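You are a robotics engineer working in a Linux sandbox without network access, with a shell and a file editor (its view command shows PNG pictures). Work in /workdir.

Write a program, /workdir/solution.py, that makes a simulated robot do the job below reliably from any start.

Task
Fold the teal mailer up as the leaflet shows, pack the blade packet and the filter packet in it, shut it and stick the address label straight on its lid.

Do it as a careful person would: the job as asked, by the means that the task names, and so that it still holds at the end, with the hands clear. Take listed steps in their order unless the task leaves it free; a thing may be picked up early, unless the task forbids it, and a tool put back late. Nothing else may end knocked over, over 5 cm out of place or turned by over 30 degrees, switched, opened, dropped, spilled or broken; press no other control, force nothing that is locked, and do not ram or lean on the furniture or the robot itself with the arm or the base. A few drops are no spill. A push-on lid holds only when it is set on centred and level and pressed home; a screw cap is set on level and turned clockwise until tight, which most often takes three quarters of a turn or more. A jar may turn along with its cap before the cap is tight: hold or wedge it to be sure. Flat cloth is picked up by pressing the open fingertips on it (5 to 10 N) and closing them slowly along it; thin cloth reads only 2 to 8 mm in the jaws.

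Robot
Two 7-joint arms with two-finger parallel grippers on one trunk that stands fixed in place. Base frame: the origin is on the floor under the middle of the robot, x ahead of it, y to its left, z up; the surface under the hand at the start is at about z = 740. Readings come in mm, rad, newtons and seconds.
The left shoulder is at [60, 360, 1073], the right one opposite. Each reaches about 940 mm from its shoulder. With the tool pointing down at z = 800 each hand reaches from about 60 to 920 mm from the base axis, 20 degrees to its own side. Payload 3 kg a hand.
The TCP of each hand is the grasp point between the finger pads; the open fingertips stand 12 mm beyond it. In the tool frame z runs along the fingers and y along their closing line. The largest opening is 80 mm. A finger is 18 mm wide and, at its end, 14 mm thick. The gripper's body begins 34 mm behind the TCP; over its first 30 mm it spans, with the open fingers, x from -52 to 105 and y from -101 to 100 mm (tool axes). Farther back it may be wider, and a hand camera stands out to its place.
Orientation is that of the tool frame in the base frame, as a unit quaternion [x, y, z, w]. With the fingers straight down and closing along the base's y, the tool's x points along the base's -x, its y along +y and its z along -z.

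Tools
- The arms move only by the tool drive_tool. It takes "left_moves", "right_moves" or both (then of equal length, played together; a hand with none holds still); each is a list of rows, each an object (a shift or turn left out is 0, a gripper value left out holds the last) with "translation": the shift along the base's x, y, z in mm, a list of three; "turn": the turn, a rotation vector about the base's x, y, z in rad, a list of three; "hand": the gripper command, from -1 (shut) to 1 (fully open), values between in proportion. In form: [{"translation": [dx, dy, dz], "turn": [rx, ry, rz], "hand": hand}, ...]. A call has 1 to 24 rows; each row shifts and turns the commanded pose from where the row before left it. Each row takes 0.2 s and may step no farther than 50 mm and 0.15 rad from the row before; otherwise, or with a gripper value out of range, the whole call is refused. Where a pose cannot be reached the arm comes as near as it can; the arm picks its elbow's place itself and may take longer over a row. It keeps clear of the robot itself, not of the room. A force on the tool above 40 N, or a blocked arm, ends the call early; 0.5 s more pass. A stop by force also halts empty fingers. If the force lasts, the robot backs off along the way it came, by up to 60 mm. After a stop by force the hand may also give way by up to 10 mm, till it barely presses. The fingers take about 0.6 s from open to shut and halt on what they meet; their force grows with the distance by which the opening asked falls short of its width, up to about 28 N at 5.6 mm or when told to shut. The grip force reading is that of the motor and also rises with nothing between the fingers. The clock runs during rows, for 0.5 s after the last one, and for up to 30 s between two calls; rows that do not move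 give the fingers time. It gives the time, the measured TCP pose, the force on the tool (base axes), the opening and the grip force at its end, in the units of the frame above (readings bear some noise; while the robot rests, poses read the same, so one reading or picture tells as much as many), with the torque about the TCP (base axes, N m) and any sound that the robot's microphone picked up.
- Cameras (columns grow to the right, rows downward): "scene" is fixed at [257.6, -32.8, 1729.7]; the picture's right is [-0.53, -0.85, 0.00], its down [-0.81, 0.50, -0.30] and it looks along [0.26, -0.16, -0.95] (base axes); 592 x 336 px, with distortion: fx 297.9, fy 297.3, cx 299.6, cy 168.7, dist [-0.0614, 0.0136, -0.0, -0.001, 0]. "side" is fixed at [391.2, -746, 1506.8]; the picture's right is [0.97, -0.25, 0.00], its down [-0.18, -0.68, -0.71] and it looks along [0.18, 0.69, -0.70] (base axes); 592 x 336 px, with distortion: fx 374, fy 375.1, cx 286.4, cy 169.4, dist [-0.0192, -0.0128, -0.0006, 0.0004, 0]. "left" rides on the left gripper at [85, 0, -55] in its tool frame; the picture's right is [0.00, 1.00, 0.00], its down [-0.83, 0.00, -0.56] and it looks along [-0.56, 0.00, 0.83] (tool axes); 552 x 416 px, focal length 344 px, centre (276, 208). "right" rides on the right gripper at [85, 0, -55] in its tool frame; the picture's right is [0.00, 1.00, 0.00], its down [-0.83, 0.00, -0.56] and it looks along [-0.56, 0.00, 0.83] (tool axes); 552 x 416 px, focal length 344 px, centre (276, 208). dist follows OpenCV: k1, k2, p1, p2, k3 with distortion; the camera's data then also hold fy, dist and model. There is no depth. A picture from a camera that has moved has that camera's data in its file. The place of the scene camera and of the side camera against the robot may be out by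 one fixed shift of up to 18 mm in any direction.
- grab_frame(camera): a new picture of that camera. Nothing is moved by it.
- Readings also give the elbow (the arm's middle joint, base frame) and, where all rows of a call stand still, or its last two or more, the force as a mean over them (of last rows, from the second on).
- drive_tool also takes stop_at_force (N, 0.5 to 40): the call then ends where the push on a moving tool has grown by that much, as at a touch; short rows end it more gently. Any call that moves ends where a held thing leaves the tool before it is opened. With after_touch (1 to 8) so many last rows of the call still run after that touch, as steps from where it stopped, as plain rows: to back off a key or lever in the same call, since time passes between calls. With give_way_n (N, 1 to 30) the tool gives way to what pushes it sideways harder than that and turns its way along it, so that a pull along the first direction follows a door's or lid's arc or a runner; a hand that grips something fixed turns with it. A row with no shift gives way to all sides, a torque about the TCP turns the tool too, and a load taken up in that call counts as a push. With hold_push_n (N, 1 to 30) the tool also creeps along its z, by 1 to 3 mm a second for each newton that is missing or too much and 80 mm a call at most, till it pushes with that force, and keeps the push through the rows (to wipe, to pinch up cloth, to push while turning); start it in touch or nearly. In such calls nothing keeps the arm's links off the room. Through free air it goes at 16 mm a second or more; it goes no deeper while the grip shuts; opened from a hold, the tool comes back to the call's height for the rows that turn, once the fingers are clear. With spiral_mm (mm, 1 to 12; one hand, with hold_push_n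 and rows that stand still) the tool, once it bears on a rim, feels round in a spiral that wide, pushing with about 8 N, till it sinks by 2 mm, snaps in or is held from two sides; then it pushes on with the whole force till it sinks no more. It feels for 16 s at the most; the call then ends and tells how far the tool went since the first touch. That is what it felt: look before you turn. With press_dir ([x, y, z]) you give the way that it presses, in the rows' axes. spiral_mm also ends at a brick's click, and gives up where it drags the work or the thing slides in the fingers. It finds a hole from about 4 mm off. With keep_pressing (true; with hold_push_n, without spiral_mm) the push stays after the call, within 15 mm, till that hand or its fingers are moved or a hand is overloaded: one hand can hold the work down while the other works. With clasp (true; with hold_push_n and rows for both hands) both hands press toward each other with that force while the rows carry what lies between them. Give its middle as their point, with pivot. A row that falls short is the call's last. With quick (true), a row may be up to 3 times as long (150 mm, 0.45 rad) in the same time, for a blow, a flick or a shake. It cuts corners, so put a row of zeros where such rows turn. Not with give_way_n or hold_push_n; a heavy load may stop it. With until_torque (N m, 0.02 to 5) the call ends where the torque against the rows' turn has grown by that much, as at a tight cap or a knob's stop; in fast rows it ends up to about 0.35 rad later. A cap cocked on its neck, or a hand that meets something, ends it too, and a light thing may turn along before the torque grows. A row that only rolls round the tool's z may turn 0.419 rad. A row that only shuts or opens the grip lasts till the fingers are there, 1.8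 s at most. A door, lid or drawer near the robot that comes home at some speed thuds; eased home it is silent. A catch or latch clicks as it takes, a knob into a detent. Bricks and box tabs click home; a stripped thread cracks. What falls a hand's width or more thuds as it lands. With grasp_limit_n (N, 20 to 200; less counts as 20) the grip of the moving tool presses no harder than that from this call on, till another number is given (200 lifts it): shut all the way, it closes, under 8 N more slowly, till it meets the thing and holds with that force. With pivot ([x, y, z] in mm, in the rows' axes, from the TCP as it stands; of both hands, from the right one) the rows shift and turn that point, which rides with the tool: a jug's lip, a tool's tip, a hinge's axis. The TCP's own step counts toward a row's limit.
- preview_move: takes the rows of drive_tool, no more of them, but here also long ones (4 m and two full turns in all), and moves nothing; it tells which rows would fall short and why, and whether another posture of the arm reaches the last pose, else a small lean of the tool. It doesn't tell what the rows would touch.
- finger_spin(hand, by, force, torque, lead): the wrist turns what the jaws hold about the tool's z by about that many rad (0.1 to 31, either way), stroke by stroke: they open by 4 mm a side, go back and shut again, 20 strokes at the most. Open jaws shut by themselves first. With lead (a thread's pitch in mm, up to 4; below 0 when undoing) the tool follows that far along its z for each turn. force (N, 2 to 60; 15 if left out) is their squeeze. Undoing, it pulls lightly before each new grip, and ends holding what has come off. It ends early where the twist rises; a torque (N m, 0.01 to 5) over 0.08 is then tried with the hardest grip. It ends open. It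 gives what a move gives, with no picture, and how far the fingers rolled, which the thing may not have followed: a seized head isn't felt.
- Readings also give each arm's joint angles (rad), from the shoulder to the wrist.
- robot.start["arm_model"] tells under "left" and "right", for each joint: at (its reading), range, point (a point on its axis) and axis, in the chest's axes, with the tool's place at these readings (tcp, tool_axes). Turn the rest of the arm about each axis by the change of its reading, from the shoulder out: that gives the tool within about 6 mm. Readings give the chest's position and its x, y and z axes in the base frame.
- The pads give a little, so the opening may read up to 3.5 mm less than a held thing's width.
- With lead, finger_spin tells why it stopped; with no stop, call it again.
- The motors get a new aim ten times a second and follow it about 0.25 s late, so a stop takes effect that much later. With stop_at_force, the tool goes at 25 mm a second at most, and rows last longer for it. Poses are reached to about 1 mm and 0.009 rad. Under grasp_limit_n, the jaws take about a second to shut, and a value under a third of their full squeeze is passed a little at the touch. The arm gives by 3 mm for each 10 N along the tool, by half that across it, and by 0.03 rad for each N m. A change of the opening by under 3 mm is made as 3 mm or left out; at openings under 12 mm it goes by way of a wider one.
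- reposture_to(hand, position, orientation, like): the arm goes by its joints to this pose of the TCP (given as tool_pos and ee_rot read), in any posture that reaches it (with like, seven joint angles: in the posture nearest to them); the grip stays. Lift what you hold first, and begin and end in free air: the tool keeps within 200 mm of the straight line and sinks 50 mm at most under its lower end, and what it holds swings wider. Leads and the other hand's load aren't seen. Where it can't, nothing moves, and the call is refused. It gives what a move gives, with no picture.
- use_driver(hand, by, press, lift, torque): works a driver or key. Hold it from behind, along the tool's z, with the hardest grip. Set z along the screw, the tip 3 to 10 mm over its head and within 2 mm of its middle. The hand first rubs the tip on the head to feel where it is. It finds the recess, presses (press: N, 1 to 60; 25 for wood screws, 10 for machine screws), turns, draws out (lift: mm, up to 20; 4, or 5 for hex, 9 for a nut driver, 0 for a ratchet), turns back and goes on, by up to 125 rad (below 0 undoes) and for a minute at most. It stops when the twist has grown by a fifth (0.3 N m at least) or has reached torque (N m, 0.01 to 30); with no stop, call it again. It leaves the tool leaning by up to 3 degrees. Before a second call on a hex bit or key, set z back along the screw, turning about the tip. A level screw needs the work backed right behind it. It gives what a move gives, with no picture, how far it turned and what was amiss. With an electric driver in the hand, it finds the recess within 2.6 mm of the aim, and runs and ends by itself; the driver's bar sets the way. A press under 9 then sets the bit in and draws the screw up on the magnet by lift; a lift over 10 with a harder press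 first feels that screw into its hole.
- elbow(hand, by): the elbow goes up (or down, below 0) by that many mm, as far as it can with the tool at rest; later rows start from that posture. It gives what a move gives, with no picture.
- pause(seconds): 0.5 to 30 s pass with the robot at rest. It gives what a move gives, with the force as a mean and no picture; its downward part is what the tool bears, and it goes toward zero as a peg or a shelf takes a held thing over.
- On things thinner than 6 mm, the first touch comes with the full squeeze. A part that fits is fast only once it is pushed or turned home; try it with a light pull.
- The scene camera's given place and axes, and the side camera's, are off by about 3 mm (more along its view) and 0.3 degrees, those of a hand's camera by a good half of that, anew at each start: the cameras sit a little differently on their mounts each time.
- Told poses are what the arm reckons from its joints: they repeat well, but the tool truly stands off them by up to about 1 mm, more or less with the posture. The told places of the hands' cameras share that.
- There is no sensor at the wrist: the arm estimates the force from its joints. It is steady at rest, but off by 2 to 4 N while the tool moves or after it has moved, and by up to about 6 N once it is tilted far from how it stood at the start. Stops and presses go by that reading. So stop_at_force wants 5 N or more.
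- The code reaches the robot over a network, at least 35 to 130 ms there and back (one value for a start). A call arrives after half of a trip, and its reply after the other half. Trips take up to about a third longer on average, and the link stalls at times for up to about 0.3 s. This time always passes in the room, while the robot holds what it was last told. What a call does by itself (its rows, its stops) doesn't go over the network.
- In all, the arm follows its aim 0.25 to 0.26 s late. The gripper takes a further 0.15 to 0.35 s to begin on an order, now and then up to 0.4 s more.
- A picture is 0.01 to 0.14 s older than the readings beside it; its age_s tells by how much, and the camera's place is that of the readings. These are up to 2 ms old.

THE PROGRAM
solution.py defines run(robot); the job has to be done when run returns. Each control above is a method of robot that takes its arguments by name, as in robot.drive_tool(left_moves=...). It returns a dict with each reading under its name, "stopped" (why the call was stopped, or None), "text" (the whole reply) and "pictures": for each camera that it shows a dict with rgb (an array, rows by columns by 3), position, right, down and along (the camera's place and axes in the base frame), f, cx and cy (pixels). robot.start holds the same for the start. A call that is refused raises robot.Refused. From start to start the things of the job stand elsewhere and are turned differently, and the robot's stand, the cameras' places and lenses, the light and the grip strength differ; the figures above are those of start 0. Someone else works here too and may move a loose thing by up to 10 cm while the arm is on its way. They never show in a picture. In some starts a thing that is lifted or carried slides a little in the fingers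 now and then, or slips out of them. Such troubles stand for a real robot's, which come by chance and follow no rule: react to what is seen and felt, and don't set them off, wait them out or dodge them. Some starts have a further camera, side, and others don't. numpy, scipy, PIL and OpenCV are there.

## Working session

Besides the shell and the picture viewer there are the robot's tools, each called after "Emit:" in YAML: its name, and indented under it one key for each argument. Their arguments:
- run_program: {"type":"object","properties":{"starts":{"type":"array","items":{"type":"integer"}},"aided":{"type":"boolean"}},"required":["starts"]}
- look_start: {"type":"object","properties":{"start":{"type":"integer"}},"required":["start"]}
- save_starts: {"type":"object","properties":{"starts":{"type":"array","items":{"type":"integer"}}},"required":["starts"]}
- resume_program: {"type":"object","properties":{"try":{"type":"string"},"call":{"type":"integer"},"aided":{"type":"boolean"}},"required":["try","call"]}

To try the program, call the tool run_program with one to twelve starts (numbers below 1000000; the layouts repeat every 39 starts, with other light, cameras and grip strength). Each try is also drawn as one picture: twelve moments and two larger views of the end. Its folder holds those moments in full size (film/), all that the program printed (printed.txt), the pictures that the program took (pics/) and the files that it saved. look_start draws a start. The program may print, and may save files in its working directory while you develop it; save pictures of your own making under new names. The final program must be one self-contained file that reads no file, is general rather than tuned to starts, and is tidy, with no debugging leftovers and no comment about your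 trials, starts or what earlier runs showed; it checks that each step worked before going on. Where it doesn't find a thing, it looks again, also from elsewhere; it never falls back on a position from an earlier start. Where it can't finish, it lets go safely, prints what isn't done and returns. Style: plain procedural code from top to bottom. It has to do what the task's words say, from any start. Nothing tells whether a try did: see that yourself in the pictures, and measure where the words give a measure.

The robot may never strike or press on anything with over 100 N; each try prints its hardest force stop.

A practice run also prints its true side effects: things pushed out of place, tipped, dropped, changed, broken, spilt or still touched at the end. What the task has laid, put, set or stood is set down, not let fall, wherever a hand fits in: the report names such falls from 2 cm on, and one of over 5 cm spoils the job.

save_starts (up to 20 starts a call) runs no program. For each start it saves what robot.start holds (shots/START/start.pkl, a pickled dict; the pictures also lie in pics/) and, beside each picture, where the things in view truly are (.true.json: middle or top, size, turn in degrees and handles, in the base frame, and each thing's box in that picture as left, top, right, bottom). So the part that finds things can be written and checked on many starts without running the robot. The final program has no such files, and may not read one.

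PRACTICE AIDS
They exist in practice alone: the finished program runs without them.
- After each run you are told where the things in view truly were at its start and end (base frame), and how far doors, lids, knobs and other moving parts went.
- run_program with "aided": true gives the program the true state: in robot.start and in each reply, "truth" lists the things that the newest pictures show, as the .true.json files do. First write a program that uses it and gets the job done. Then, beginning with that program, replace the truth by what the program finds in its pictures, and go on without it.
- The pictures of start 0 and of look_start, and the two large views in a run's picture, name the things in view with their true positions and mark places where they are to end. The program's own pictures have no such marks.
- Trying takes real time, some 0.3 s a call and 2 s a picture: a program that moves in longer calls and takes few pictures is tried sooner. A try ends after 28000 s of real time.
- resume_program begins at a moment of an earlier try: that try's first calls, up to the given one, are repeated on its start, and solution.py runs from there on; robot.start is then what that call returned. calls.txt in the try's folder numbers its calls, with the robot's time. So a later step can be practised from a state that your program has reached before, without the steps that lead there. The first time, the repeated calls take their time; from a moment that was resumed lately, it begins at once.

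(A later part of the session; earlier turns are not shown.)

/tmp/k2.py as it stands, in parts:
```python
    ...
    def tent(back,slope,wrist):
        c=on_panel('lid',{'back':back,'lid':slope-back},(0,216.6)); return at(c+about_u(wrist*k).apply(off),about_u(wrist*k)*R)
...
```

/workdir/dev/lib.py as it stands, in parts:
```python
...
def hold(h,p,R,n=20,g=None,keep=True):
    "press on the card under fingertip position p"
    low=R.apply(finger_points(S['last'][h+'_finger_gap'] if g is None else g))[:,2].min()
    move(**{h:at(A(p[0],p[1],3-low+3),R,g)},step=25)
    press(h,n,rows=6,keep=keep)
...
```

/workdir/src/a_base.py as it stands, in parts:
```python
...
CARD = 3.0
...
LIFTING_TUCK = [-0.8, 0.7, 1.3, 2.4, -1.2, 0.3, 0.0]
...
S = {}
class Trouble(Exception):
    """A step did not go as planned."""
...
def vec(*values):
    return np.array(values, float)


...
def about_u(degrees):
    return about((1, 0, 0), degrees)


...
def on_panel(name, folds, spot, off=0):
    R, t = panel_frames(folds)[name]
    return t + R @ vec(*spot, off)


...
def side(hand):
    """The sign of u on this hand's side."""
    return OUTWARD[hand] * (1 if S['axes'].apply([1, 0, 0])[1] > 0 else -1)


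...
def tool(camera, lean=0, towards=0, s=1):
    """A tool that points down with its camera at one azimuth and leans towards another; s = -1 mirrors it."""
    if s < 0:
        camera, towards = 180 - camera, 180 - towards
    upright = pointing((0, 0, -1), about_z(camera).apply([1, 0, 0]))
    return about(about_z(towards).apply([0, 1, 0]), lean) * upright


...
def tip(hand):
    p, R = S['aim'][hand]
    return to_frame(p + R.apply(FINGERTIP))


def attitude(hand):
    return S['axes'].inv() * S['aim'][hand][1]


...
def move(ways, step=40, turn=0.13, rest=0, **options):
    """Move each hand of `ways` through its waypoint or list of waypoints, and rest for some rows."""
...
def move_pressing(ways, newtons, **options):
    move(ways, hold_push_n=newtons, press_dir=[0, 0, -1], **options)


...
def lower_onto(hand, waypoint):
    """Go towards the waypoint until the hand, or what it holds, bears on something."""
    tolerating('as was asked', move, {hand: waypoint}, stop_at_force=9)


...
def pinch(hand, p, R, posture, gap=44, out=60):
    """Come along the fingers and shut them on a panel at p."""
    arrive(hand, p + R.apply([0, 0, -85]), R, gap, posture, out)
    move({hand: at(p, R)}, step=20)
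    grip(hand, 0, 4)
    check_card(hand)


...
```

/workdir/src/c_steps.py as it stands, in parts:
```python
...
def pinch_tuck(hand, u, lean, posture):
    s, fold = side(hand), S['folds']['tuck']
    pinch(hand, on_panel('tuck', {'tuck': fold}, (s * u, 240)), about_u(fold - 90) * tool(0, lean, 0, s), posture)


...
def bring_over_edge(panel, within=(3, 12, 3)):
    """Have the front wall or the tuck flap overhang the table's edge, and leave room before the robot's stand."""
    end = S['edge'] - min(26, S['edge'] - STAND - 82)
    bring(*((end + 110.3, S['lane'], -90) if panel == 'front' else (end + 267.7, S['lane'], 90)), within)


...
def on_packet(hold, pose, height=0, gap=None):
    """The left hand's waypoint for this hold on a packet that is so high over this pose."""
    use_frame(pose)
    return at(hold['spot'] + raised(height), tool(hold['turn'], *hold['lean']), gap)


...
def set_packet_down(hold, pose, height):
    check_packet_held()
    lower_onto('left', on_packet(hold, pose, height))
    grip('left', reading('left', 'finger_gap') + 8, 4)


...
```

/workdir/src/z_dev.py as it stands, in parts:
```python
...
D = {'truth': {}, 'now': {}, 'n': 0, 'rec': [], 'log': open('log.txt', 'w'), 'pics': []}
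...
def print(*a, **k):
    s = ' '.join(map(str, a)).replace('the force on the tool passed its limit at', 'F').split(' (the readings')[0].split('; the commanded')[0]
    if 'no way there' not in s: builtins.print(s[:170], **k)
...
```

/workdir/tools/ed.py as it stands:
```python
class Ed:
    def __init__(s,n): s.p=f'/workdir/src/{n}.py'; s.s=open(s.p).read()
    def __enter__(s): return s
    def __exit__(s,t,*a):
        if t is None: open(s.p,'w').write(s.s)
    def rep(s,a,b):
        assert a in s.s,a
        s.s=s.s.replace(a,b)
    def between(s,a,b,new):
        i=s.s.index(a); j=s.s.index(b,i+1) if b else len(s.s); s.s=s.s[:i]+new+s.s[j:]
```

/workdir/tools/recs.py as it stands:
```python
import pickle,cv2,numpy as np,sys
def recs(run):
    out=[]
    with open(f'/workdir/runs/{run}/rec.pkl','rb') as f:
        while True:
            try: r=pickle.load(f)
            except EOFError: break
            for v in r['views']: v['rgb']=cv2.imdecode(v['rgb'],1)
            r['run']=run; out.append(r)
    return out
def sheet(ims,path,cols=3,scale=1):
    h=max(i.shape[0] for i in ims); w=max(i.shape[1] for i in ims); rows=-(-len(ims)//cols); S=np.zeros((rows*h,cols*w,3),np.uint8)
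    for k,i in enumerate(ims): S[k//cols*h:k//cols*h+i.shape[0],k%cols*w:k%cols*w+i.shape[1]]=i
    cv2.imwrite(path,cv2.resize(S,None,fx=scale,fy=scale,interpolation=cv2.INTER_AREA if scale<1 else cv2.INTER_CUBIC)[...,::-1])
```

```bash
cd /workdir; tail -5 runs/077_start789/log.txt | cut -c1-250; PYTHONPATH=tools python - <<'E'
from ed import Ed
with Ed('c_steps') as e:
    e.rep('''    s, fold = side(hand), S['folds']['tuck']
    pinch(hand, on_panel('tuck', {'tuck': fold}, (s * u, 240)), about_u(fold - 90) * tool(0, lean, 0, s), posture)
''','''    s, slope = side(hand), sum(S['folds'][name] for name in ('back', 'lid', 'tuck'))
    pinch(hand, on_panel('tuck', S['folds'], (s * u, 240)), about_u(slope - 90) * tool(0, lean, 0, s), posture)
''')
    e.rep('''    pinch_tuck('left', 15, 22, LIFTING_TUCK)
''','''    pinch_tuck('left', 15, np.interp(S['edge'], (265, 415), (10, 22)), LIFTING_TUCK)
''')
    e.rep('''    offset, R = tip('left') - vec(0, 216.6, CARD / 2), attitude('left')
''','''    level = about_u(-S['folds']['back'] - S['folds']['lid'])
    offset, R = level.apply(tip('left') - on_panel('lid', S['folds'], (0, 216.6))), level * attitude('left')
''')
    e.rep('''    move_pressing({'left': seesaw}, 7, step=2)
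''','''    move({'left': tent(0, 0, 0)}, step=8)
    move_pressing({'left': seesaw}, 7, step=2)
''')
    e.rep('''[(150, -20), (0, -14), (0, -14)]''','''[(150, -20), (0, -22), (0, -14)]''')
    e.rep('''    set_packet_down(hold, inside, 11)
''','''    if name == 'filter':
        lower_onto('left', on_packet(hold, inside, 13))
        move({'left': on_packet(hold, in_place, tip('left')[2] - hold['spot'][2])}, step=4)
    set_packet_down(hold, in_place if name == 'filter' else inside, 11)
''')
E
sed -n 85,96p src/b_vision.py; sed -n 135,160p src/b_vision.py; sed -n 230,298p src/a_fit.py; sed -n 250,268p src/b_vision.py; python - <<'E'
import sys; sys.path.insert(0,'/workdir/tools')
from recs import *
print([r['n'] for r in recs('077_start789') if r['kind']=='mailer'])
E
```

```text
245 517s withdraw/rise:323 | l(44 200 200) F(-1 1 0) g29.8 q0.3,-0.2,0.6,2.6,-2.5,-0.4,1.8 | box(1 -7) y90 z4 t2 | fr=93 ba=5 li=-21 tu=103 fe+=-34 w+=93 fe-=-33 w-=93 
246 522s from_any/attempt:329 | l(240 -15 310) F(-2 0 1) g29.8 q-0.1,-0.5,0.4,2.6,0.2,1.1,-1.4 | box(1 -7) y90 z4 t2 | fr=93 ba=5 fe+=-34 fe-=-33 w-=93 
247 526s from_any/attempt:329 | r(-240 -15 311) F(-0 -1 1) g0.0 q-0.1,-0.5,0.4,2.6,0.2,1.1,-1.5 | box(1 -7) y90 z4 t2 | fe+=-34 fe-=-33 
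248 528s attempt/views_from_both_sides:799 | l(240 -15 310) F(-0 0 0) g80.0 q-0.1,-0.5,0.4,2.6,0.2,1.1,-1.4 | r(-240 -15 310) F(-0 -2 2) g80.0 q-0.1,-0.5,0.4,2.6,0.2,1.1,-1.5 | box(1 -7) y90 z4 t2 | fe+=-34 fe-=-33 
# fold_back_wa (424 -14 90)  m0.68  


def read_mailer(views, reach, turn):
    fit = fit_mailer(S['pose']['mailer'], S['folds'], S['hoped'], views, reach, turn)
    if fit is None:
        raise Trouble('the mailer is not to be seen')
    S['pose']['mailer'], S['hoped'] = fit[0], {}
    S['folds'].update(fit[1])


# ---------------------------------------------------------------- looking



def look():
    """Photograph the mailer from both sides and bring its pose and folds up to date."""
    def attempt(place):
        x, y, reach, turn = place
        read_mailer(views_from_both_sides(x, y), reach, turn)

    use_frame(S['pose']['mailer'])
    x, y, _ = to_base((0, 45 if (S['folds'] | S['hoped'])['lid'] < 45 else 0, 0))
    half_turn = 85 if S['folds']['lid'] > 60 else 180
    from_any([(x, y, 120, 40), (x + 30, y, 200, half_turn), (S['edge'] + 190, S['lane'], 300, half_turn)], attempt)
    use_frame(S['pose']['mailer'])


def look_for_packet(name):
    """Find a packet in the last look at the mailer, or else from above."""
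    def attempt(place):
        views = S['views'] if place is None else [view_from_above('left', *place)]
        read_packet(name, views, S['pose'][name], 60 if place is None else 330)

    x, y = min(S['edge'] + 200, 620), S['pose'][name][1]
    from_any([None, (x, max(y, 60)), (x - 70, max(y - 150, 20)), (x + 30, max(y + 150, 330))], attempt)


def check_still_there():
        faces.append(t + lift + np.array(PANELS[name][3]) @ R[:, :2].T)
    return faces


def swings():
    """The ways in which the mailer's panels may have moved: which folds go together, and the first one's range."""
    ways = [({'back': 1, 'lid': -1}, 0, 92), ({'front': 1}, 0, 112), ({'lid': 1}, -96, 93), ({'tuck': 1}, 0, 125)]
    for s in (1, -1):
        ways += [({('outer', s): 1, ('top', s): 1, ('inner', s): 1}, 0, 91), ({('outer', s): 1}, 0, 91),
                 ({('inner', s): 1}, 0, 91), ({('wing', s): 1}, 0, 110),
                 ({('front ear', s): 1}, -42, 110), ({('back ear', s): 1}, -12, 110)]
    return ways


def locked(folds, s):
    outer, top, inner = (folds[name, s] for name in ('outer', 'top', 'inner'))
    return outer > 80 and outer + top + inner > 250


def cut_edge_clue(name, values, views):
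    """How well the top of an ear or a wing lies along a line of brown cut card."""
    if name[0] not in ('front ear', 'back ear', 'wing'):
        return 0
    R, t = panel_frames(dict(zip(FOLDS, values[3:])))[name]
    top = np.vstack([np.linspace(*PANELS[name][3][i:i + 2], 12) for i in (3, 4)])
    points = about_z(values[2]).apply(t + top @ R[:, :2].T) + (values[0], values[1], TABLE)
    return 8 * sum(sample(view['lines'], project(view, points)[None]).sum() for view in views)


def best_folds(values, views, moving):
    """Try each swing of the moving panels through its range, and take it where that fits clearly better."""
    for way, low, high in swings():
        first = next(iter(way))
        if set(way) <= set(moving):
            changes = np.arange(low, high, 4) - values[3 + FOLDS.index(first)]
            changes = np.r_[0, changes[np.abs(changes) > 18]]
            trials = values + changes[:, None] * vec(0, 0, 0, *[way.get(name, 0) for name in FOLDS])
            scores = [cover(mailer_shape, trial, views) + cut_edge_clue(first, trial, views) for trial in trials]
            values = trials[np.argmax(scores - 150 * (changes != 0))]
    return values


def leeway(values, moving):
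    """How far the pose and each fold may be from these values; the lid and loose walls have most."""
    folds = dict(zip(FOLDS, values[3:]))
    loose = {'lid'} if locked(folds, 1) or locked(folds, -1) else {'lid', 'back', 'front'}
    return [20, 20, 10] + [4 if name in loose and abs(folds[name]) > 5 else 1.5 if name in moving else 0.05
                           for name in FOLDS]


def fit_mailer(pose, folds, hoped, views, reach, turn):
    """The mailer's pose and folds in these views, or None if it is not within this reach and turn of the pose."""
    views = with_clues(views, teal)
    for view in views:
        view['lines'] = -cv2.erode(view['clue'], np.ones((3, 3), np.uint8))
    fits = []
    for guess in [folds | hoped] + [folds] * bool(hoped):
        values = vec(*pose, *[guess[name] for name in FOLDS])
        values = search(mailer_shape, values, views, reach, pose[2] + np.arange(-turn, turn + 1, 5), 10)
        for _ in range(2 * bool(hoped)):
            values, _ = refine(mailer_shape, values, leeway(values, hoped), views, (6, 4, 2))
            values = best_folds(values, views, hoped)
        values, match = refine(mailer_shape, values, leeway(values, hoped), views)
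        score = cover(mailer_shape, values, views) + sum(cut_edge_clue(name, values, views) for name in hoped)
        fits.append((score - 150 * len(fits), match, values))
    _, match, values = max(fits, key=lambda fit: fit[0])
    S['match'] = match
    if match > 0.45:
        return vec(*values[:2], wrap(values[2])), dict(zip(FOLDS, values[3:]))
def holds(name, plain):
    """Ways to take a packet: the fingertips' place on it, the tool's turn and lean, its opening, and a drawback."""
    packing_turn = 0 if name == 'blade' else 90
    turns = [packing_turn] if plain or name == 'blade' else [90, 0]
    shifts = [0] if plain or name == 'filter' else [0, 28, -28]
    return [{'spot': vec(shift, 0, 6 + abs(lean) / 9), 'turn': turn + flip, 'lean': (lean, turn),
             'gap': min(80, PACKETS[name][turn == 0] + spare),
             'drawback': abs(shift) / 14 + abs(lean) / 5 + (24 - spare) / 4}
            for turn in turns for flip in (0, 180) for shift in shifts for spare in (24, 14)
            for lean in ([0] if plain else [0, 18, -18])]


def drags():
    """Ways to put the shut fingertips on top of a packet, in the same terms."""
    return [{'spot': vec(0, 0, 17 + lean / 6), 'turn': turn, 'lean': (lean, turn + towards), 'gap': 0,
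             'drawback': lean / 5} for turn in range(0, 360, 20) for lean, towards in
            [(0, 0), (15, 0), (15, 90), (15, 180), (15, 270)]]


[48, 53, 66, 71, 84, 103, 108, 113, 126, 146, 162, 181, 204, 227, 250]
```

```bash
cd /workdir; PYTHONPATH=tools python - <<'E'
from ed import Ed
with Ed('c_steps') as e:
    e.rep('''    overhang = 35
''','''    overhang = 35
    bring_over_edge('tuck', (30, 30, 10))
''')
E
cat > /tmp/inj.txt <<'E'
_move = move
D['inj'] = [2, 3]; D['cnt'] = 0
def move(ways, *a, **k):
    _move(ways, *a, **k)
    if traceback.extract_stack()[-2].name == 'fold_back_wall' and D['inj']:
        D['cnt'] += 1
        if D['cnt'] == D['inj'][0]:
            D['inj'].pop(0); D['cnt'] = 0
            if D['inj']: raise Trouble('injected')
def fold_ears(hand): raise SystemExit
_run2 = run
def run(robot):
    try: _run2(robot)
    except SystemExit: print('test end')
E
tools/mkres 077_start789 227 "$(cat /tmp/inj.txt)"
```

```text
1946 solution.py
state of call 227
```

Emit:
resume_program:
  try: "077_start789"
  call: 227
  aided: true

```text
start 789: the program ran to its end; ended at 631 s after 75 calls; force stops 1, the hardest at 40 N; side effects: none; picture: runs/078_start789/film.png
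truly, at the start (base frame, mm): teal mailer middle [422.0, -48.0, 741.0], turned -100.0 degrees; blade packet middle [518.0, 233.0, 748.0], turned -61.0 degrees; teal mailer inside top [426.0, -49.0, 743.0], turned -100.0 degrees; filter packet middle [640.0, 225.0, 748.0], turned 93.0 degrees; address label middle [580.0, -327.0, 815.0], turned -100.0 degrees; teal mailer right back ear middle [483.0, -170.0, 741.0], turned to 0.0 degrees (shut 90.0, open 0.0); teal mailer right lid wing middle [567.0, -174.0, 741.0], turned to 0.0 degrees (shut 90.0, open 0.0); teal mailer right wall top middle [395.0, -196.0, 741.0], turned to 0.0 degrees (shut 90.0, open 0.0); teal mailer right inner wall middle [390.0, -227.0, 741.0], turned to 0.0 degrees (shut 90.0, open 0.0); teal mailer right outer wall middle [401.0, -164.0, 741.0], turned to -0.0 degrees (shut 90.0, open 0.0); label feeder middle [624.0, -336.0, 777.0], turned -100.0 degrees; teal mailer back wall middle [504.0, -63.0, 741.0], turned to -0.0 degrees (shut 90.0, open 0.0); teal mailer lid middle [584.0, -78.0, 741.0], turned to -0.0 degrees (shut 90.0, open 0.0); teal mailer right front ear middle [322.0, -140.0, 741.0], turned to -0.0 degrees (shut 90.0, open 0.0); teal mailer tuck flap middle [660.0, -92.0, 741.0], turned to -0.0 degrees (shut 90.0, open 0.0); mailer leaflet middle [779.0, -90.0, 885.0], turned -90.0 degrees
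truly, at the end (base frame, mm): teal mailer middle [416.0, -12.0, 741.0], turned 91.0 degrees; blade packet middle [339.0, 248.0, 748.0], turned 1.0 degrees; teal mailer inside top [412.0, -12.0, 743.0], turned 91.0 degrees; filter packet middle [529.0, 248.0, 748.0], turned -180.0 degrees; address label middle [580.0, -327.0, 815.0], turned -100.0 degrees; teal mailer right front ear middle [481.0, 93.0, 770.0], turned to -34.2 degrees (shut 90.0, open 0.0); teal mailer right inner wall middle [414.0, 169.0, 742.0], turned to -0.0 degrees (shut 90.0, open 0.0); teal mailer left inner wall middle [418.0, -194.0, 742.0], turned to -0.0 degrees (shut 90.0, open 0.0); teal mailer left front ear middle [483.0, -116.0, 770.0], turned to -32.8 degrees (shut 90.0, open 0.0); teal mailer left lid wing middle [292.0, -90.0, 813.0], turned to 92.9 degrees (shut 90.0, open 0.0); teal mailer right lid wing middle [290.0, 62.0, 813.0], turned to 92.5 degrees (shut 90.0, open 0.0); teal mailer right back ear middle [353.0, 96.0, 768.0], turned to -1.2 degrees (shut 90.0, open 0.0); teal mailer left back ear middle [355.0, -122.0, 768.0], turned to -1.2 degrees (shut 90.0, open 0.0); teal mailer right wall top middle [414.0, 137.0, 742.0], turned to -0.0 degrees (shut 90.0, open 0.0); teal mailer left wall top middle [418.0, -162.0, 742.0], turned to -0.0 degrees (shut 90.0, open 0.0); teal mailer right outer wall middle [415.0, 105.0, 742.0], turned to 0.0 degrees (shut 90.0, open 0.0)
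truly, parts that move: teal mailer right back ear turns from 90 (shut) to 0 (open) degrees: 0 at the start, -1.2 to 0.2 on the way, -1.2 at the end; teal mailer right lid wing turns from 90 (shut) to 0 (open) degrees: 0 at the start, 0 to 155.4 on the way, 92.5 at the end; teal mailer right wall top turns from 90 (shut) to 0 (open) degrees: 0 at the start, 0 to 0 on the way, -0 at the end; teal mailer right inner wall turns from 90 (shut) to 0 (open) degrees: 0 at the start, 0 to 0 on the way, -0 at the end; teal mailer right outer wall turns from 90 (shut) to 0 (open) degrees: -0 at the start, -0 to 1.2 on the way, 0 at the end; teal mailer back wall turns from 90 (shut) to 0 (open) degrees: -0 at the start, -0.1 to 136.1 on the way, 74 at the end; teal mailer lid turns from 90 (shut) to 0 (open) degrees: -0 at the start, -134.6 to 2.6 on the way, -80 at the end; teal mailer right front ear turns from 90 (shut) to 0 (open) degrees: -0 at the start, -61.7 to 0.1 on the way, -34.2 at the end
232 480s make_room (530 -16 90) e(6 -1 -0)  fr=93 tu=105 fe+=-34 w+=94 fe-=-33 w-=95 
Trouble with folding the back wall: injected
test end
```

```bash
cd /workdir; grep "fold_back_wall:\|^#\|dwell\|carry\|grip:" runs/078_start789/log.txt | sed 's/| r(.*| box/| box/; s/fe+.*//' | cut -c1-200
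```

```text
# make_room (530 -16 90) e(6 -1 -0)  fr=93 tu=105 
236 492s pinch/grip:313 | l(15 211 24) F(-1 0 0) g2.6 q-0.2,0.7,0.9,2.5,-0.7,0.4,-0.4 | box(1 -0) y90 z1 t0 | fr=93 tu=105 w+=93 w-=93 
237 495s fold_back_wall/carry:1104 | l(15 326 31) F(1 0 -1) g2.6 q-0.0,0.5,0.9,2.7,-0.7,0.2,-0.1 | box(3 115) y90 z3 t1 | fr=93 tu=104 w+=93 w-=93 
238 496s fold_back_wall/carry:1106 | l(15 211 25) F(1 2 -0) g2.6 q0.0,0.6,0.8,2.7,-0.7,0.1,-0.1 | box(1 -0) y90 z2 t0 | fr=93 tu=105 w+=93 w-=93 
244 506s fold_mailer/fold_back_wall:1252 | l(15 211 24) F(1 1 -0) g2.6 q0.0,0.6,0.8,2.7,-0.7,0.1,-0.1 | box(1 -0) y90 z1 t0 | fr=93 tu=105 
245 510s fold_mailer/fold_back_wall:1253 | l(16 208 5) F(0 11 2) g2.6 q1.2,0.4,-0.2,2.7,-0.7,-0.2,0.1 | box(2 -1) y90 z3 t2 | fr=93 ba=8 li=-30 tu=110 
246 514s fold_mailer/fold_back_wall:1254 | l(15 177 27) F(1 6 -3) g2.6 q1.5,0.4,-0.5,2.8,-0.5,-0.2,-0.0 | box(2 -3) y90 z1 t0 | fr=93 ba=60 li=-88 tu=109 
247 516s withdraw/grip:313 | l(15 178 27) F(0 2 -0) g29.8 q1.5,0.4,-0.5,2.8,-0.5,-0.2,-0.0 | box(2 -3) y90 z1 t0 | fr=93 ba=36 li=-56 tu=128 
# ensure (420 -13 90) e(3 -1 -0)  ba=23 li=-38 
# blade [341. 245.   2.] e(2 -3 1) 0.89
# filter [533. 245.  -0.] e(4 -3 -0) 1.00
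# make_room (420 -13 90)    
266 550s pinch/grip:313 | l(46 -52 35) F(1 0 1) g2.9 q-0.2,0.6,0.7,2.5,0.0,-0.1,-1.2 | box(0 0) y91 z2 t0 | fr=93 ba=24 
267 553s bring/carry:1104 | l(44 -146 47) F(-1 2 2) g2.9 q-0.2,0.7,0.7,2.2,-0.0,0.2,-1.2 | box(-1 -93) y90 z10 t4 | fr=89 ba=26 
268 554s bring/carry:1106 | l(45 -51 36) F(-0 1 1) g2.9 q-0.2,0.7,0.6,2.2,-0.1,0.1,-1.2 | box(0 0) y90 z2 t0 | fr=93 ba=25 
269 556s let_go/grip:313 | l(45 -51 36) F(-0 1 1) g39.7 q-0.2,0.7,0.6,2.2,-0.1,0.1,-1.2 | box(0 0) y90 z1 t0 | fr=93 ba=25 
# bring (517 -14 90)    
280 573s pinch/grip:313 | l(15 208 27) F(1 1 1) g2.6 q0.0,0.5,0.7,2.6,-1.0,0.2,0.0 | box(2 0) y91 z2 t0 | fr=93 ba=24 li=-37 tu=106 w+=92 w-=93 
281 576s fold_back_wall/carry:1104 | l(17 310 33) F(1 -1 1) g2.6 q0.3,0.4,0.6,2.7,-1.2,0.1,0.4 | box(2 101) y90 z2 t0 | fr=93 ba=25 li=-35 tu=103 w+=92 w-=93 
282 577s fold_back_wall/carry:1106 | l(15 208 28) F(1 -0 1) g2.6 q0.3,0.4,0.5,2.7,-1.3,0.0,0.5 | box(1 -0) y90 z2 t0 | fr=93 ba=24 li=-36 tu=106 w+=92 w-=93 
288 588s fold_mailer/fold_back_wall:1252 | l(15 209 25) F(-2 -4 1) g2.6 q-0.1,0.6,0.9,2.7,-0.9,0.2,0.1 | box(1 -0) y91 z1 t0 | fr=93 ba=14 li=-22 tu=112 
289 592s fold_mailer/fold_back_wall:1253 | l(15 205 1) F(5 3 6) g2.6 q0.7,0.5,0.2,2.5,-1.9,-0.0,1.1 | box(2 1) y90 z1 t0 | fr=93 ba=20 li=-46 tu=114 
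290 595s fold_mailer/fold_back_wall:1254 | l(15 181 25) F(3 5 -0) g2.6 q0.7,0.4,0.2,2.6,-1.8,0.1,1.0 | box(2 0) y91 z1 t0 | fr=93 ba=57 li=-86 tu=111 
291 598s fold_mailer/fold_back_wall:1255 | l(16 116 69) F(2 6 2) g2.6 q-0.0,0.3,0.8,2.7,-0.6,0.2,-0.2 | box(2 -0) y91 z1 t0 | fr=93 ba=135 li=-134 tu=92 
292 613s fold_back_wall/dwell:317 | l(16 115 69) F(3 6 2) g2.6 q-0.0,0.3,0.8,2.7,-0.6,0.2,-0.2 | box(2 -1) y91 z1 t0 | fr=93 ba=136 li=-135 tu=91 
293 615s fold_mailer/fold_back_wall:1257 | l(15 161 83) F(2 -0 -0) g2.6 q-0.4,0.5,1.2,2.7,-0.3,0.4,-0.4 | box(2 -1) y91 z1 t0 | fr=93 ba=81 li=-80 tu=105 
294 617s let_go/grip:313 | l(15 161 83) F(1 -0 -0) g39.7 q-0.4,0.5,1.2,2.7,-0.3,0.3,-0.4 | box(1 -1) y91 z1 t0 | fr=93 ba=74 li=-80 tu=104 
296 620s fold_mailer/fold_back_wall:1259 | box(1 -1) y91 z1 t0 | fr=93 ba=74 li=-80 tu=104 
# fold_back_wa (419 -13 90) e(3 -0 -0)  ba=73 li=-78 
```

```bash
cd /workdir; tools/mkfinal; cp solution.py out/final_079.py
```

```text
unused: ['run'] dups: set()
long: [] lines 1827 triple blanks 0
unbound: set()
```

Emit:
run_program:
  starts: [792,793,794,795,796,797,798,799,800,801,802,803]

```text
start 792: the program ran to its end; ended at 1013 s after 508 calls; force stops 0; side effects: none; picture: runs/079_start792/film.png
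truly, at the start (base frame, mm): teal mailer middle [606.0, -31.0, 741.0], turned -87.0 degrees; blade packet middle [647.0, 282.0, 748.0], turned -179.0 degrees; teal mailer inside top [610.0, -31.0, 743.0], turned -87.0 degrees; filter packet middle [703.0, 160.0, 748.0], turned 64.0 degrees; address label middle [719.0, -355.0, 815.0], turned -81.0 degrees; label feeder middle [764.0, -348.0, 777.0], turned -81.0 degrees; teal mailer right inner wall middle [615.0, -213.0, 741.0], turned to 0.0 degrees (shut 90.0, open 0.0); teal mailer right wall top middle [613.0, -181.0, 741.0], turned to 0.0 degrees (shut 90.0, open 0.0); teal mailer right outer wall middle [612.0, -149.0, 741.0], turned to -0.0 degrees (shut 90.0, open 0.0); teal mailer right back ear middle [693.0, -136.0, 741.0], turned to 0.0 degrees (shut 90.0, open 0.0); teal mailer right front ear middle [530.0, -144.0, 741.0], turned to -0.0 degrees (shut 90.0, open 0.0); teal mailer left inner wall middle [597.0, 150.0, 741.0], turned to 0.0 degrees (shut 90.0, open 0.0); teal mailer left front ear middle [519.0, 73.0, 741.0], turned to -0.0 degrees (shut 90.0, open 0.0); teal mailer left wall top middle [598.0, 118.0, 741.0], turned to 0.0 degrees (shut 90.0, open 0.0); teal mailer left outer wall middle [600.0, 86.0, 741.0], turned to -0.0 degrees (shut 90.0, open 0.0); teal mailer right lid wing middle [776.0, -121.0, 741.0], turned to 0.0 degrees (shut 90.0, open 0.0)
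truly, at the end (base frame, mm): teal mailer middle [546.0, -41.0, 741.0], turned 88.0 degrees; blade packet middle [516.0, -44.0, 751.0], turned 89.0 degrees; teal mailer inside top [542.0, -41.0, 743.0], turned 88.0 degrees; filter packet middle [557.0, -42.0, 751.0], turned -91.0 degrees; address label middle [543.0, -21.0, 799.0], turned -93.0 degrees; teal mailer right wall top middle [549.0, 44.0, 800.0], turned to 88.6 degrees (shut 90.0, open 0.0); teal mailer left wall top middle [543.0, -126.0, 800.0], turned to 89.9 degrees (shut 90.0, open 0.0); teal mailer right outer wall middle [549.0, 47.0, 771.0], turned to 89.5 degrees (shut 90.0, open 0.0); teal mailer left outer wall middle [543.0, -130.0, 771.0], turned to 89.5 degrees (shut 90.0, open 0.0); teal mailer right lid wing middle [548.0, 35.0, 776.0], turned to 92.0 degrees (shut 90.0, open 0.0); teal mailer left lid wing middle [543.0, -117.0, 776.0], turned to 91.7 degrees (shut 90.0, open 0.0); teal mailer right inner wall middle [549.0, 40.0, 771.0], turned to 90.7 degrees (shut 90.0, open 0.0); teal mailer left inner wall middle [543.0, -122.0, 771.0], turned to 89.4 degrees (shut 90.0, open 0.0); teal mailer right back ear middle [519.0, 45.0, 769.0], turned to 89.5 degrees (shut 90.0, open 0.0); teal mailer left front ear middle [574.0, -127.0, 769.0], turned to 89.5 degrees (shut 90.0, open 0.0); teal mailer right front ear middle [580.0, 43.0, 769.0], turned to 89.5 degrees (shut 90.0, open 0.0)
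truly, parts that move: teal mailer right inner wall turns from 90 (shut) to 0 (open) degrees: 0 at the start, -0.1 to 109.3 on the way, 90.7 at the end; teal mailer right wall top turns from 90 (shut) to 0 (open) degrees: 0 at the start, -0.1 to 99 on the way, 88.6 at the end; teal mailer right outer wall turns from 90 (shut) to 0 (open) degrees: -0 at the start, -0.7 to 90.4 on the way, 89.5 at the end; teal mailer right back ear turns from 90 (shut) to 0 (open) degrees: 0 at the start, -1.4 to 134.9 on the way, 89.5 at the end; teal mailer right front ear turns from 90 (shut) to 0 (open) degrees: -0 at the start, -35.9 to 149.9 on the way, 89.5 at the end; teal mailer left inner wall turns from 90 (shut) to 0 (open) degrees: 0 at the start, 0 to 108.7 on the way, 89.4 at the end; teal mailer left front ear turns from 90 (shut) to 0 (open) degrees: -0 at the start, -35.9 to 149.8 on the way, 89.5 at the end; teal mailer left wall top turns from 90 (shut) to 0 (open) degrees: 0 at the start, 0 to 98.7 on the way, 89.9 at the end
The mailer is folded, packed, shut and labelled.

start 793: the program ran to its end; ended at 1046 s after 502 calls; force stops 0; side effects: none; picture: runs/079_start793/film.png
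truly, at the start (base frame, mm): teal mailer middle [591.0, -23.0, 741.0], turned -69.0 degrees; blade packet middle [840.0, 194.0, 748.0], turned 27.0 degrees; teal mailer inside top [595.0, -21.0, 743.0], turned -69.0 degrees; filter packet middle [635.0, 200.0, 748.0], turned -27.0 degrees; address label middle [772.0, -425.0, 815.0], turned -116.0 degrees; teal mailer right inner wall middle [656.0, -192.0, 741.0], turned to 0.0 degrees (shut 90.0, open 0.0); teal mailer right wall top middle [644.0, -163.0, 741.0], turned to 0.0 degrees (shut 90.0, open 0.0); teal mailer right front ear middle [553.0, -153.0, 741.0], turned to -0.0 degrees (shut 90.0, open 0.0); teal mailer right outer wall middle [633.0, -132.0, 741.0], turned to -0.0 degrees (shut 90.0, open 0.0); red charging lead middle [603.0, 305.0, 743.0]; teal mailer left inner wall middle [526.0, 147.0, 741.0], turned to 0.0 degrees (shut 90.0, open 0.0); teal mailer right back ear middle [706.0, -95.0, 741.0], turned to 0.0 degrees (shut 90.0, open 0.0); teal mailer left wall top middle [537.0, 117.0, 741.0], turned to 0.0 degrees (shut 90.0, open 0.0); yellow charging plug middle [724.0, 281.0, 746.0], turned -90.0 degrees; teal mailer left back ear middle [628.0, 108.0, 741.0], turned to 0.0 degrees (shut 90.0, open 0.0); teal mailer left outer wall middle [549.0, 87.0, 741.0], turned to -0.0 degrees (shut 90.0, open 0.0)
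truly, at the end (base frame, mm): teal mailer middle [539.0, -43.0, 741.0], turned 86.0 degrees; blade packet middle [511.0, -40.0, 751.0], turned -93.0 degrees; teal mailer inside top [535.0, -43.0, 743.0], turned 86.0 degrees; filter packet middle [552.0, -45.0, 751.0], turned 87.0 degrees; address label middle [538.0, -21.0, 799.0], turned -93.0 degrees; teal mailer left wall top middle [533.0, -128.0, 800.0], turned to 89.1 degrees (shut 90.0, open 0.0); teal mailer right wall top middle [544.0, 42.0, 800.0], turned to 88.7 degrees (shut 90.0, open 0.0); teal mailer left outer wall middle [533.0, -132.0, 771.0], turned to 89.5 degrees (shut 90.0, open 0.0); teal mailer left lid wing middle [533.0, -120.0, 776.0], turned to 90.8 degrees (shut 90.0, open 0.0); teal mailer right outer wall middle [544.0, 45.0, 771.0], turned to 89.5 degrees (shut 90.0, open 0.0); teal mailer left front ear middle [564.0, -130.0, 769.0], turned to 89.5 degrees (shut 90.0, open 0.0); teal mailer left inner wall middle [534.0, -125.0, 771.0], turned to 90.2 degrees (shut 90.0, open 0.0); teal mailer right lid wing middle [543.0, 33.0, 776.0], turned to 91.4 degrees (shut 90.0, open 0.0); teal mailer right inner wall middle [544.0, 38.0, 771.0], turned to 90.6 degrees (shut 90.0, open 0.0); teal mailer left back ear middle [504.0, -127.0, 769.0], turned to 89.5 degrees (shut 90.0, open 0.0); teal mailer right front ear middle [575.0, 40.0, 769.0], turned to 89.5 degrees (shut 90.0, open 0.0)
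truly, parts that move: teal mailer right inner wall turns from 90 (shut) to 0 (open) degrees: 0 at the start, -0.3 to 110.4 on the way, 90.6 at the end; teal mailer right wall top turns from 90 (shut) to 0 (open) degrees: 0 at the start, -0.4 to 99.1 on the way, 88.7 at the end; teal mailer right front ear turns from 90 (shut) to 0 (open) degrees: -0 at the start, -55.7 to 150.1 on the way, 89.5 at the end; teal mailer right outer wall turns from 90 (shut) to 0 (open) degrees: -0 at the start, -1.6 to 90.5 on the way, 89.5 at the end; teal mailer left inner wall turns from 90 (shut) to 0 (open) degrees: 0 at the start, 0 to 107.7 on the way, 90.2 at the end; teal mailer right back ear turns from 90 (shut) to 0 (open) degrees: 0 at the start, -1 to 134.9 on the way, 89.5 at the end; teal mailer left wall top turns from 90 (shut) to 0 (open) degrees: 0 at the start, 0 to 99 on the way, 89.1 at the end; teal mailer left back ear turns from 90 (shut) to 0 (open) degrees: 0 at the start, -0.7 to 135.4 on the way, 89.5 at the end
The mailer is folded, packed, shut and labelled.

start 794: the program ran to its end; ended at 1089 s after 540 calls; force stops 0; side effects: none; picture: runs/079_start794/film.png
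truly, at the start (base frame, mm): teal mailer middle [528.0, -49.0, 741.0], turned -119.0 degrees; blade packet middle [746.0, 119.0, 748.0], turned 57.0 degrees; teal mailer inside top [532.0, -50.0, 743.0], turned -119.0 degrees; filter packet middle [526.0, 199.0, 748.0], turned 109.0 degrees; address label middle [556.0, -402.0, 815.0], turned -95.0 degrees; teal mailer left front ear middle [509.0, 86.0, 741.0], turned to -0.0 degrees (shut 90.0, open 0.0); teal mailer left inner wall middle [616.0, 110.0, 741.0], turned to 0.0 degrees (shut 90.0, open 0.0); teal mailer left wall top middle [601.0, 83.0, 741.0], turned to 0.0 degrees (shut 90.0, open 0.0); teal mailer left outer wall middle [585.0, 54.0, 741.0], turned to -0.0 degrees (shut 90.0, open 0.0); red charging lead middle [503.0, 355.0, 743.0]; teal mailer front wall middle [456.0, -8.0, 741.0], turned to 0.0 degrees (shut 90.0, open 0.0); yellow charging plug middle [624.0, 331.0, 746.0], turned -90.0 degrees; label feeder middle [602.0, -406.0, 777.0], turned -95.0 degrees; teal mailer right back ear middle [547.0, -183.0, 741.0], turned to 0.0 degrees (shut 90.0, open 0.0); teal mailer right inner wall middle [440.0, -207.0, 741.0], turned to 0.0 degrees (shut 90.0, open 0.0); teal mailer right wall top middle [456.0, -180.0, 741.0], turned to 0.0 degrees (shut 90.0, open 0.0)
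truly, at the end (base frame, mm): teal mailer middle [536.0, -42.0, 741.0], turned 87.0 degrees; teal mailer inside top [532.0, -42.0, 743.0], turned 87.0 degrees; filter packet middle [551.0, -42.0, 751.0], turned 88.0 degrees; address label middle [534.0, -25.0, 799.0], turned -92.0 degrees; teal mailer left wall top middle [531.0, -127.0, 800.0], turned to 89.2 degrees (shut 90.0, open 0.0); teal mailer right wall top middle [540.0, 43.0, 800.0], turned to 88.7 degrees (shut 90.0, open 0.0); label feeder middle [602.0, -406.0, 777.0], turned -95.0 degrees; teal mailer left outer wall middle [531.0, -131.0, 771.0], turned to 89.5 degrees (shut 90.0, open 0.0); teal mailer left lid wing middle [531.0, -118.0, 776.0], turned to 91.7 degrees (shut 90.0, open 0.0); teal mailer right outer wall middle [540.0, 46.0, 771.0], turned to 89.5 degrees (shut 90.0, open 0.0); teal mailer left inner wall middle [531.0, -124.0, 771.0], turned to 90.1 degrees (shut 90.0, open 0.0); teal mailer left front ear middle [562.0, -129.0, 769.0], turned to 89.5 degrees (shut 90.0, open 0.0); teal mailer right lid wing middle [539.0, 34.0, 776.0], turned to 92.1 degrees (shut 90.0, open 0.0); teal mailer right inner wall middle [540.0, 39.0, 771.0], turned to 90.6 degrees (shut 90.0, open 0.0); teal mailer right back ear middle [510.0, 44.0, 769.0], turned to 89.5 degrees (shut 90.0, open 0.0); teal mailer left back ear middle [502.0, -126.0, 769.0], turned to 89.5 degrees (shut 90.0, open 0.0)
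truly, parts that move: teal mailer left front ear turns from 90 (shut) to 0 (open) degrees: -0 at the start, -52.1 to 150 on the way, 89.5 at the end; teal mailer left inner wall turns from 90 (shut) to 0 (open) degrees: 0 at the start, 0 to 108.5 on the way, 90.1 at the end; teal mailer left wall top turns from 90 (shut) to 0 (open) degrees: 0 at the start, 0 to 98.9 on the way, 89.2 at the end; teal mailer left outer wall turns from 90 (shut) to 0 (open) degrees: -0 at the start, -0 to 90.5 on the way, 89.5 at the end; teal mailer front wall turns from 90 (shut) to 0 (open) degrees: 0 at the start, 0 to 152.9 on the way, 89.1 at the end; teal mailer right back ear turns from 90 (shut) to 0 (open) degrees: 0 at the start, -1 to 135.1 on the way, 89.5 at the end; teal mailer right inner wall turns from 90 (shut) to 0 (open) degrees: 0 at the start, -0.1 to 111.7 on the way, 90.6 at the end; teal mailer right wall top turns from 90 (shut) to 0 (open) degrees: 0 at the start, -0.1 to 99.1 on the way, 88.7 at the end
The mailer is folded, packed, shut and labelled.

start 795: the program ran to its end; ended at 972 s after 470 calls; force stops 0; side effects: none; picture: runs/079_start795/film.png
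truly, at the start (base frame, mm): teal mailer middle [628.0, 99.0, 741.0], turned -114.0 degrees; blade packet middle [544.0, 296.0, 748.0], turned 119.0 degrees; teal mailer inside top [631.0, 97.0, 743.0], turned -114.0 degrees; filter packet middle [817.0, 285.0, 748.0], turned 141.0 degrees; address label middle [736.0, -312.0, 815.0], turned -100.0 degrees; teal mailer right inner wall middle [554.0, -68.0, 741.0], turned to 0.0 degrees (shut 90.0, open 0.0); teal mailer right wall top middle [567.0, -38.0, 741.0], turned to 0.0 degrees (shut 90.0, open 0.0); teal mailer right outer wall middle [580.0, -9.0, 741.0], turned to -0.0 degrees (shut 90.0, open 0.0); teal mailer right back ear middle [658.0, -34.0, 741.0], turned to 0.0 degrees (shut 90.0, open 0.0); teal mailer left front ear middle [597.0, 231.0, 741.0], turned to -0.0 degrees (shut 90.0, open 0.0); teal mailer front wall middle [552.0, 132.0, 741.0], turned to 0.0 degrees (shut 90.0, open 0.0); teal mailer right lid wing middle [739.0, -58.0, 741.0], turned to 0.0 degrees (shut 90.0, open 0.0); teal mailer right front ear middle [509.0, 32.0, 741.0], turned to -0.0 degrees (shut 90.0, open 0.0); label feeder middle [781.0, -320.0, 777.0], turned -100.0 degrees; teal mailer left outer wall middle [675.0, 206.0, 741.0], turned to -0.0 degrees (shut 90.0, open 0.0); teal mailer left wall top middle [688.0, 236.0, 741.0], turned to 0.0 degrees (shut 90.0, open 0.0)
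truly, at the end (base frame, mm): teal mailer middle [533.0, -38.0, 741.0], turned 87.0 degrees; blade packet middle [503.0, -38.0, 751.0], turned 88.0 degrees; filter packet middle [546.0, -39.0, 751.0], turned -93.0 degrees; address label middle [532.0, -19.0, 799.0], turned -93.0 degrees; teal mailer right wall top middle [538.0, 47.0, 800.0], turned to 88.4 degrees (shut 90.0, open 0.0); teal mailer left wall top middle [529.0, -123.0, 800.0], turned to 89.3 degrees (shut 90.0, open 0.0); teal mailer right outer wall middle [538.0, 50.0, 771.0], turned to 89.5 degrees (shut 90.0, open 0.0); teal mailer left outer wall middle [529.0, -126.0, 771.0], turned to 89.5 degrees (shut 90.0, open 0.0); teal mailer left lid wing middle [529.0, -115.0, 776.0], turned to 90.2 degrees (shut 90.0, open 0.0); teal mailer right lid wing middle [537.0, 38.0, 776.0], turned to 92.1 degrees (shut 90.0, open 0.0); teal mailer right inner wall middle [538.0, 43.0, 771.0], turned to 90.9 degrees (shut 90.0, open 0.0); teal mailer left inner wall middle [529.0, -119.0, 771.0], turned to 90.0 degrees (shut 90.0, open 0.0); teal mailer left front ear middle [559.0, -125.0, 769.0], turned to 89.5 degrees (shut 90.0, open 0.0); teal mailer right back ear middle [508.0, 49.0, 769.0], turned to 89.5 degrees (shut 90.0, open 0.0); teal mailer right front ear middle [569.0, 45.0, 769.0], turned to 89.5 degrees (shut 90.0, open 0.0); teal mailer left back ear middle [499.0, -121.0, 769.0], turned to 89.5 degrees (shut 90.0, open 0.0)
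truly, parts that move: teal mailer right inner wall turns from 90 (shut) to 0 (open) degrees: 0 at the start, -0.2 to 109.4 on the way, 90.9 at the end; teal mailer right wall top turns from 90 (shut) to 0 (open) degrees: 0 at the start, -0.3 to 98.7 on the way, 88.4 at the end; teal mailer right outer wall turns from 90 (shut) to 0 (open) degrees: -0 at the start, -0.7 to 90.4 on the way, 89.5 at the end; teal mailer right back ear turns from 90 (shut) to 0 (open) degrees: 0 at the start, -0.9 to 135.4 on the way, 89.5 at the end; teal mailer left front ear turns from 90 (shut) to 0 (open) degrees: -0 at the start, -47.6 to 150.9 on the way, 89.5 at the end; teal mailer front wall turns from 90 (shut) to 0 (open) degrees: 0 at the start, 0 to 151.7 on the way, 89.2 at the end; teal mailer right lid wing turns from 90 (shut) to 0 (open) degrees: 0 at the start, 0 to 154.8 on the way, 92.1 at the end; teal mailer right front ear turns from 90 (shut) to 0 (open) degrees: -0 at the start, -47.6 to 149.8 on the way, 89.5 at the end
The mailer is folded, packed, shut and labelled.

start 796: the program ran to its end; ended at 980 s after 485 calls; force stops 0; side effects: none; picture: runs/079_start796/film.png
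truly, at the start (base frame, mm): teal mailer middle [513.0, -56.0, 741.0], turned -61.0 degrees; blade packet middle [462.0, 234.0, 748.0], turned 164.0 degrees; teal mailer inside top [517.0, -55.0, 743.0], turned -61.0 degrees; filter packet middle [585.0, 253.0, 748.0], turned -19.0 degrees; address label middle [609.0, -414.0, 815.0], turned -80.0 degrees; teal mailer right front ear middle [494.0, -191.0, 741.0], turned to -0.0 degrees (shut 90.0, open 0.0); teal mailer right outer wall middle [570.0, -159.0, 741.0], turned to -0.0 degrees (shut 90.0, open 0.0); teal mailer right wall top middle [586.0, -187.0, 741.0], turned to 0.0 degrees (shut 90.0, open 0.0); teal mailer front wall middle [441.0, -97.0, 741.0], turned to 0.0 degrees (shut 90.0, open 0.0); teal mailer right inner wall middle [601.0, -215.0, 741.0], turned to 0.0 degrees (shut 90.0, open 0.0); teal mailer right back ear middle [637.0, -112.0, 741.0], turned to 0.0 degrees (shut 90.0, open 0.0); teal mailer back wall middle [586.0, -16.0, 741.0], turned to -0.0 degrees (shut 90.0, open 0.0); teal mailer left lid wing middle [610.0, 110.0, 741.0], turned to 0.0 degrees (shut 90.0, open 0.0); teal mailer left front ear middle [389.0, -1.0, 741.0], turned to -0.0 degrees (shut 90.0, open 0.0); yellow charging plug middle [624.0, 331.0, 746.0], turned -90.0 degrees; teal mailer tuck flap middle [725.0, 61.0, 741.0], turned to -0.0 degrees (shut 90.0, open 0.0)
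truly, at the end (base frame, mm): teal mailer middle [537.0, -40.0, 741.0], turned 86.0 degrees; blade packet middle [506.0, -39.0, 751.0], turned 88.0 degrees; teal mailer inside top [533.0, -40.0, 743.0], turned 86.0 degrees; filter packet middle [547.0, -41.0, 751.0], turned 87.0 degrees; address label middle [536.0, -19.0, 799.0], turned -94.0 degrees; teal mailer left wall top middle [531.0, -125.0, 800.0], turned to 89.0 degrees (shut 90.0, open 0.0); teal mailer right wall top middle [542.0, 45.0, 800.0], turned to 89.6 degrees (shut 90.0, open 0.0); teal mailer left outer wall middle [531.0, -128.0, 771.0], turned to 89.5 degrees (shut 90.0, open 0.0); teal mailer left lid wing middle [531.0, -116.0, 776.0], turned to 92.2 degrees (shut 90.0, open 0.0); teal mailer right outer wall middle [542.0, 48.0, 771.0], turned to 89.5 degrees (shut 90.0, open 0.0); teal mailer left front ear middle [562.0, -127.0, 769.0], turned to 89.5 degrees (shut 90.0, open 0.0); teal mailer left inner wall middle [531.0, -121.0, 771.0], turned to 90.3 degrees (shut 90.0, open 0.0); teal mailer right lid wing middle [541.0, 36.0, 776.0], turned to 91.0 degrees (shut 90.0, open 0.0); teal mailer right inner wall middle [542.0, 41.0, 771.0], turned to 89.7 degrees (shut 90.0, open 0.0); teal mailer right back ear middle [512.0, 47.0, 769.0], turned to 89.5 degrees (shut 90.0, open 0.0); teal mailer left back ear middle [501.0, -123.0, 769.0], turned to 89.5 degrees (shut 90.0, open 0.0)
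truly, parts that move: teal mailer right front ear turns from 90 (shut) to 0 (open) degrees: -0 at the start, -48.8 to 151.2 on the way, 89.5 at the end; teal mailer right outer wall turns from 90 (shut) to 0 (open) degrees: -0 at the start, -1.3 to 90.5 on the way, 89.5 at the end; teal mailer right wall top turns from 90 (shut) to 0 (open) degrees: 0 at the start, -0.3 to 99.1 on the way, 89.6 at the end; teal mailer front wall turns from 90 (shut) to 0 (open) degrees: 0 at the start, 0 to 152 on the way, 89.2 at the end; teal mailer right inner wall turns from 90 (shut) to 0 (open) degrees: 0 at the start, -0.2 to 107.2 on the way, 89.7 at the end; teal mailer right back ear turns from 90 (shut) to 0 (open) degrees: 0 at the start, -0.8 to 135.2 on the way, 89.5 at the end; teal mailer back wall turns from 90 (shut) to 0 (open) degrees: -0 at the start, -0.1 to 134.7 on the way, 91.2 at the end; teal mailer left lid wing turns from 90 (shut) to 0 (open) degrees: 0 at the start, 0 to 154.9 on the way, 92.2 at the end
The mailer is folded, packed, shut and labelled.

start 797: the program ran to its end; ended at 1038 s after 485 calls; force stops 0; side effects: none; picture: runs/079_start797/film.png
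truly, at the start (base frame, mm): teal mailer middle [600.0, -6.0, 741.0], turned -71.0 degrees; blade packet middle [593.0, 240.0, 748.0], turned -169.0 degrees; teal mailer inside top [604.0, -5.0, 743.0], turned -71.0 degrees; filter packet middle [721.0, 314.0, 748.0], turned -168.0 degrees; address label middle [675.0, -330.0, 815.0], turned -61.0 degrees; teal mailer right front ear middle [558.0, -136.0, 741.0], turned to -0.0 degrees (shut 90.0, open 0.0); teal mailer left inner wall middle [541.0, 165.0, 741.0], turned to 0.0 degrees (shut 90.0, open 0.0); teal mailer right wall top middle [649.0, -148.0, 741.0], turned to 0.0 degrees (shut 90.0, open 0.0); teal mailer right outer wall middle [638.0, -117.0, 741.0], turned to -0.0 degrees (shut 90.0, open 0.0); teal mailer front wall middle [522.0, -33.0, 741.0], turned to 0.0 degrees (shut 90.0, open 0.0); teal mailer right inner wall middle [659.0, -178.0, 741.0], turned to 0.0 degrees (shut 90.0, open 0.0); teal mailer left wall top middle [551.0, 135.0, 741.0], turned to 0.0 degrees (shut 90.0, open 0.0); red charging lead middle [603.0, 455.0, 743.0]; teal mailer left outer wall middle [562.0, 105.0, 741.0], turned to -0.0 degrees (shut 90.0, open 0.0); label feeder middle [715.0, -308.0, 777.0], turned -61.0 degrees; teal mailer left back ear middle [642.0, 123.0, 741.0], turned to 0.0 degrees (shut 90.0, open 0.0)
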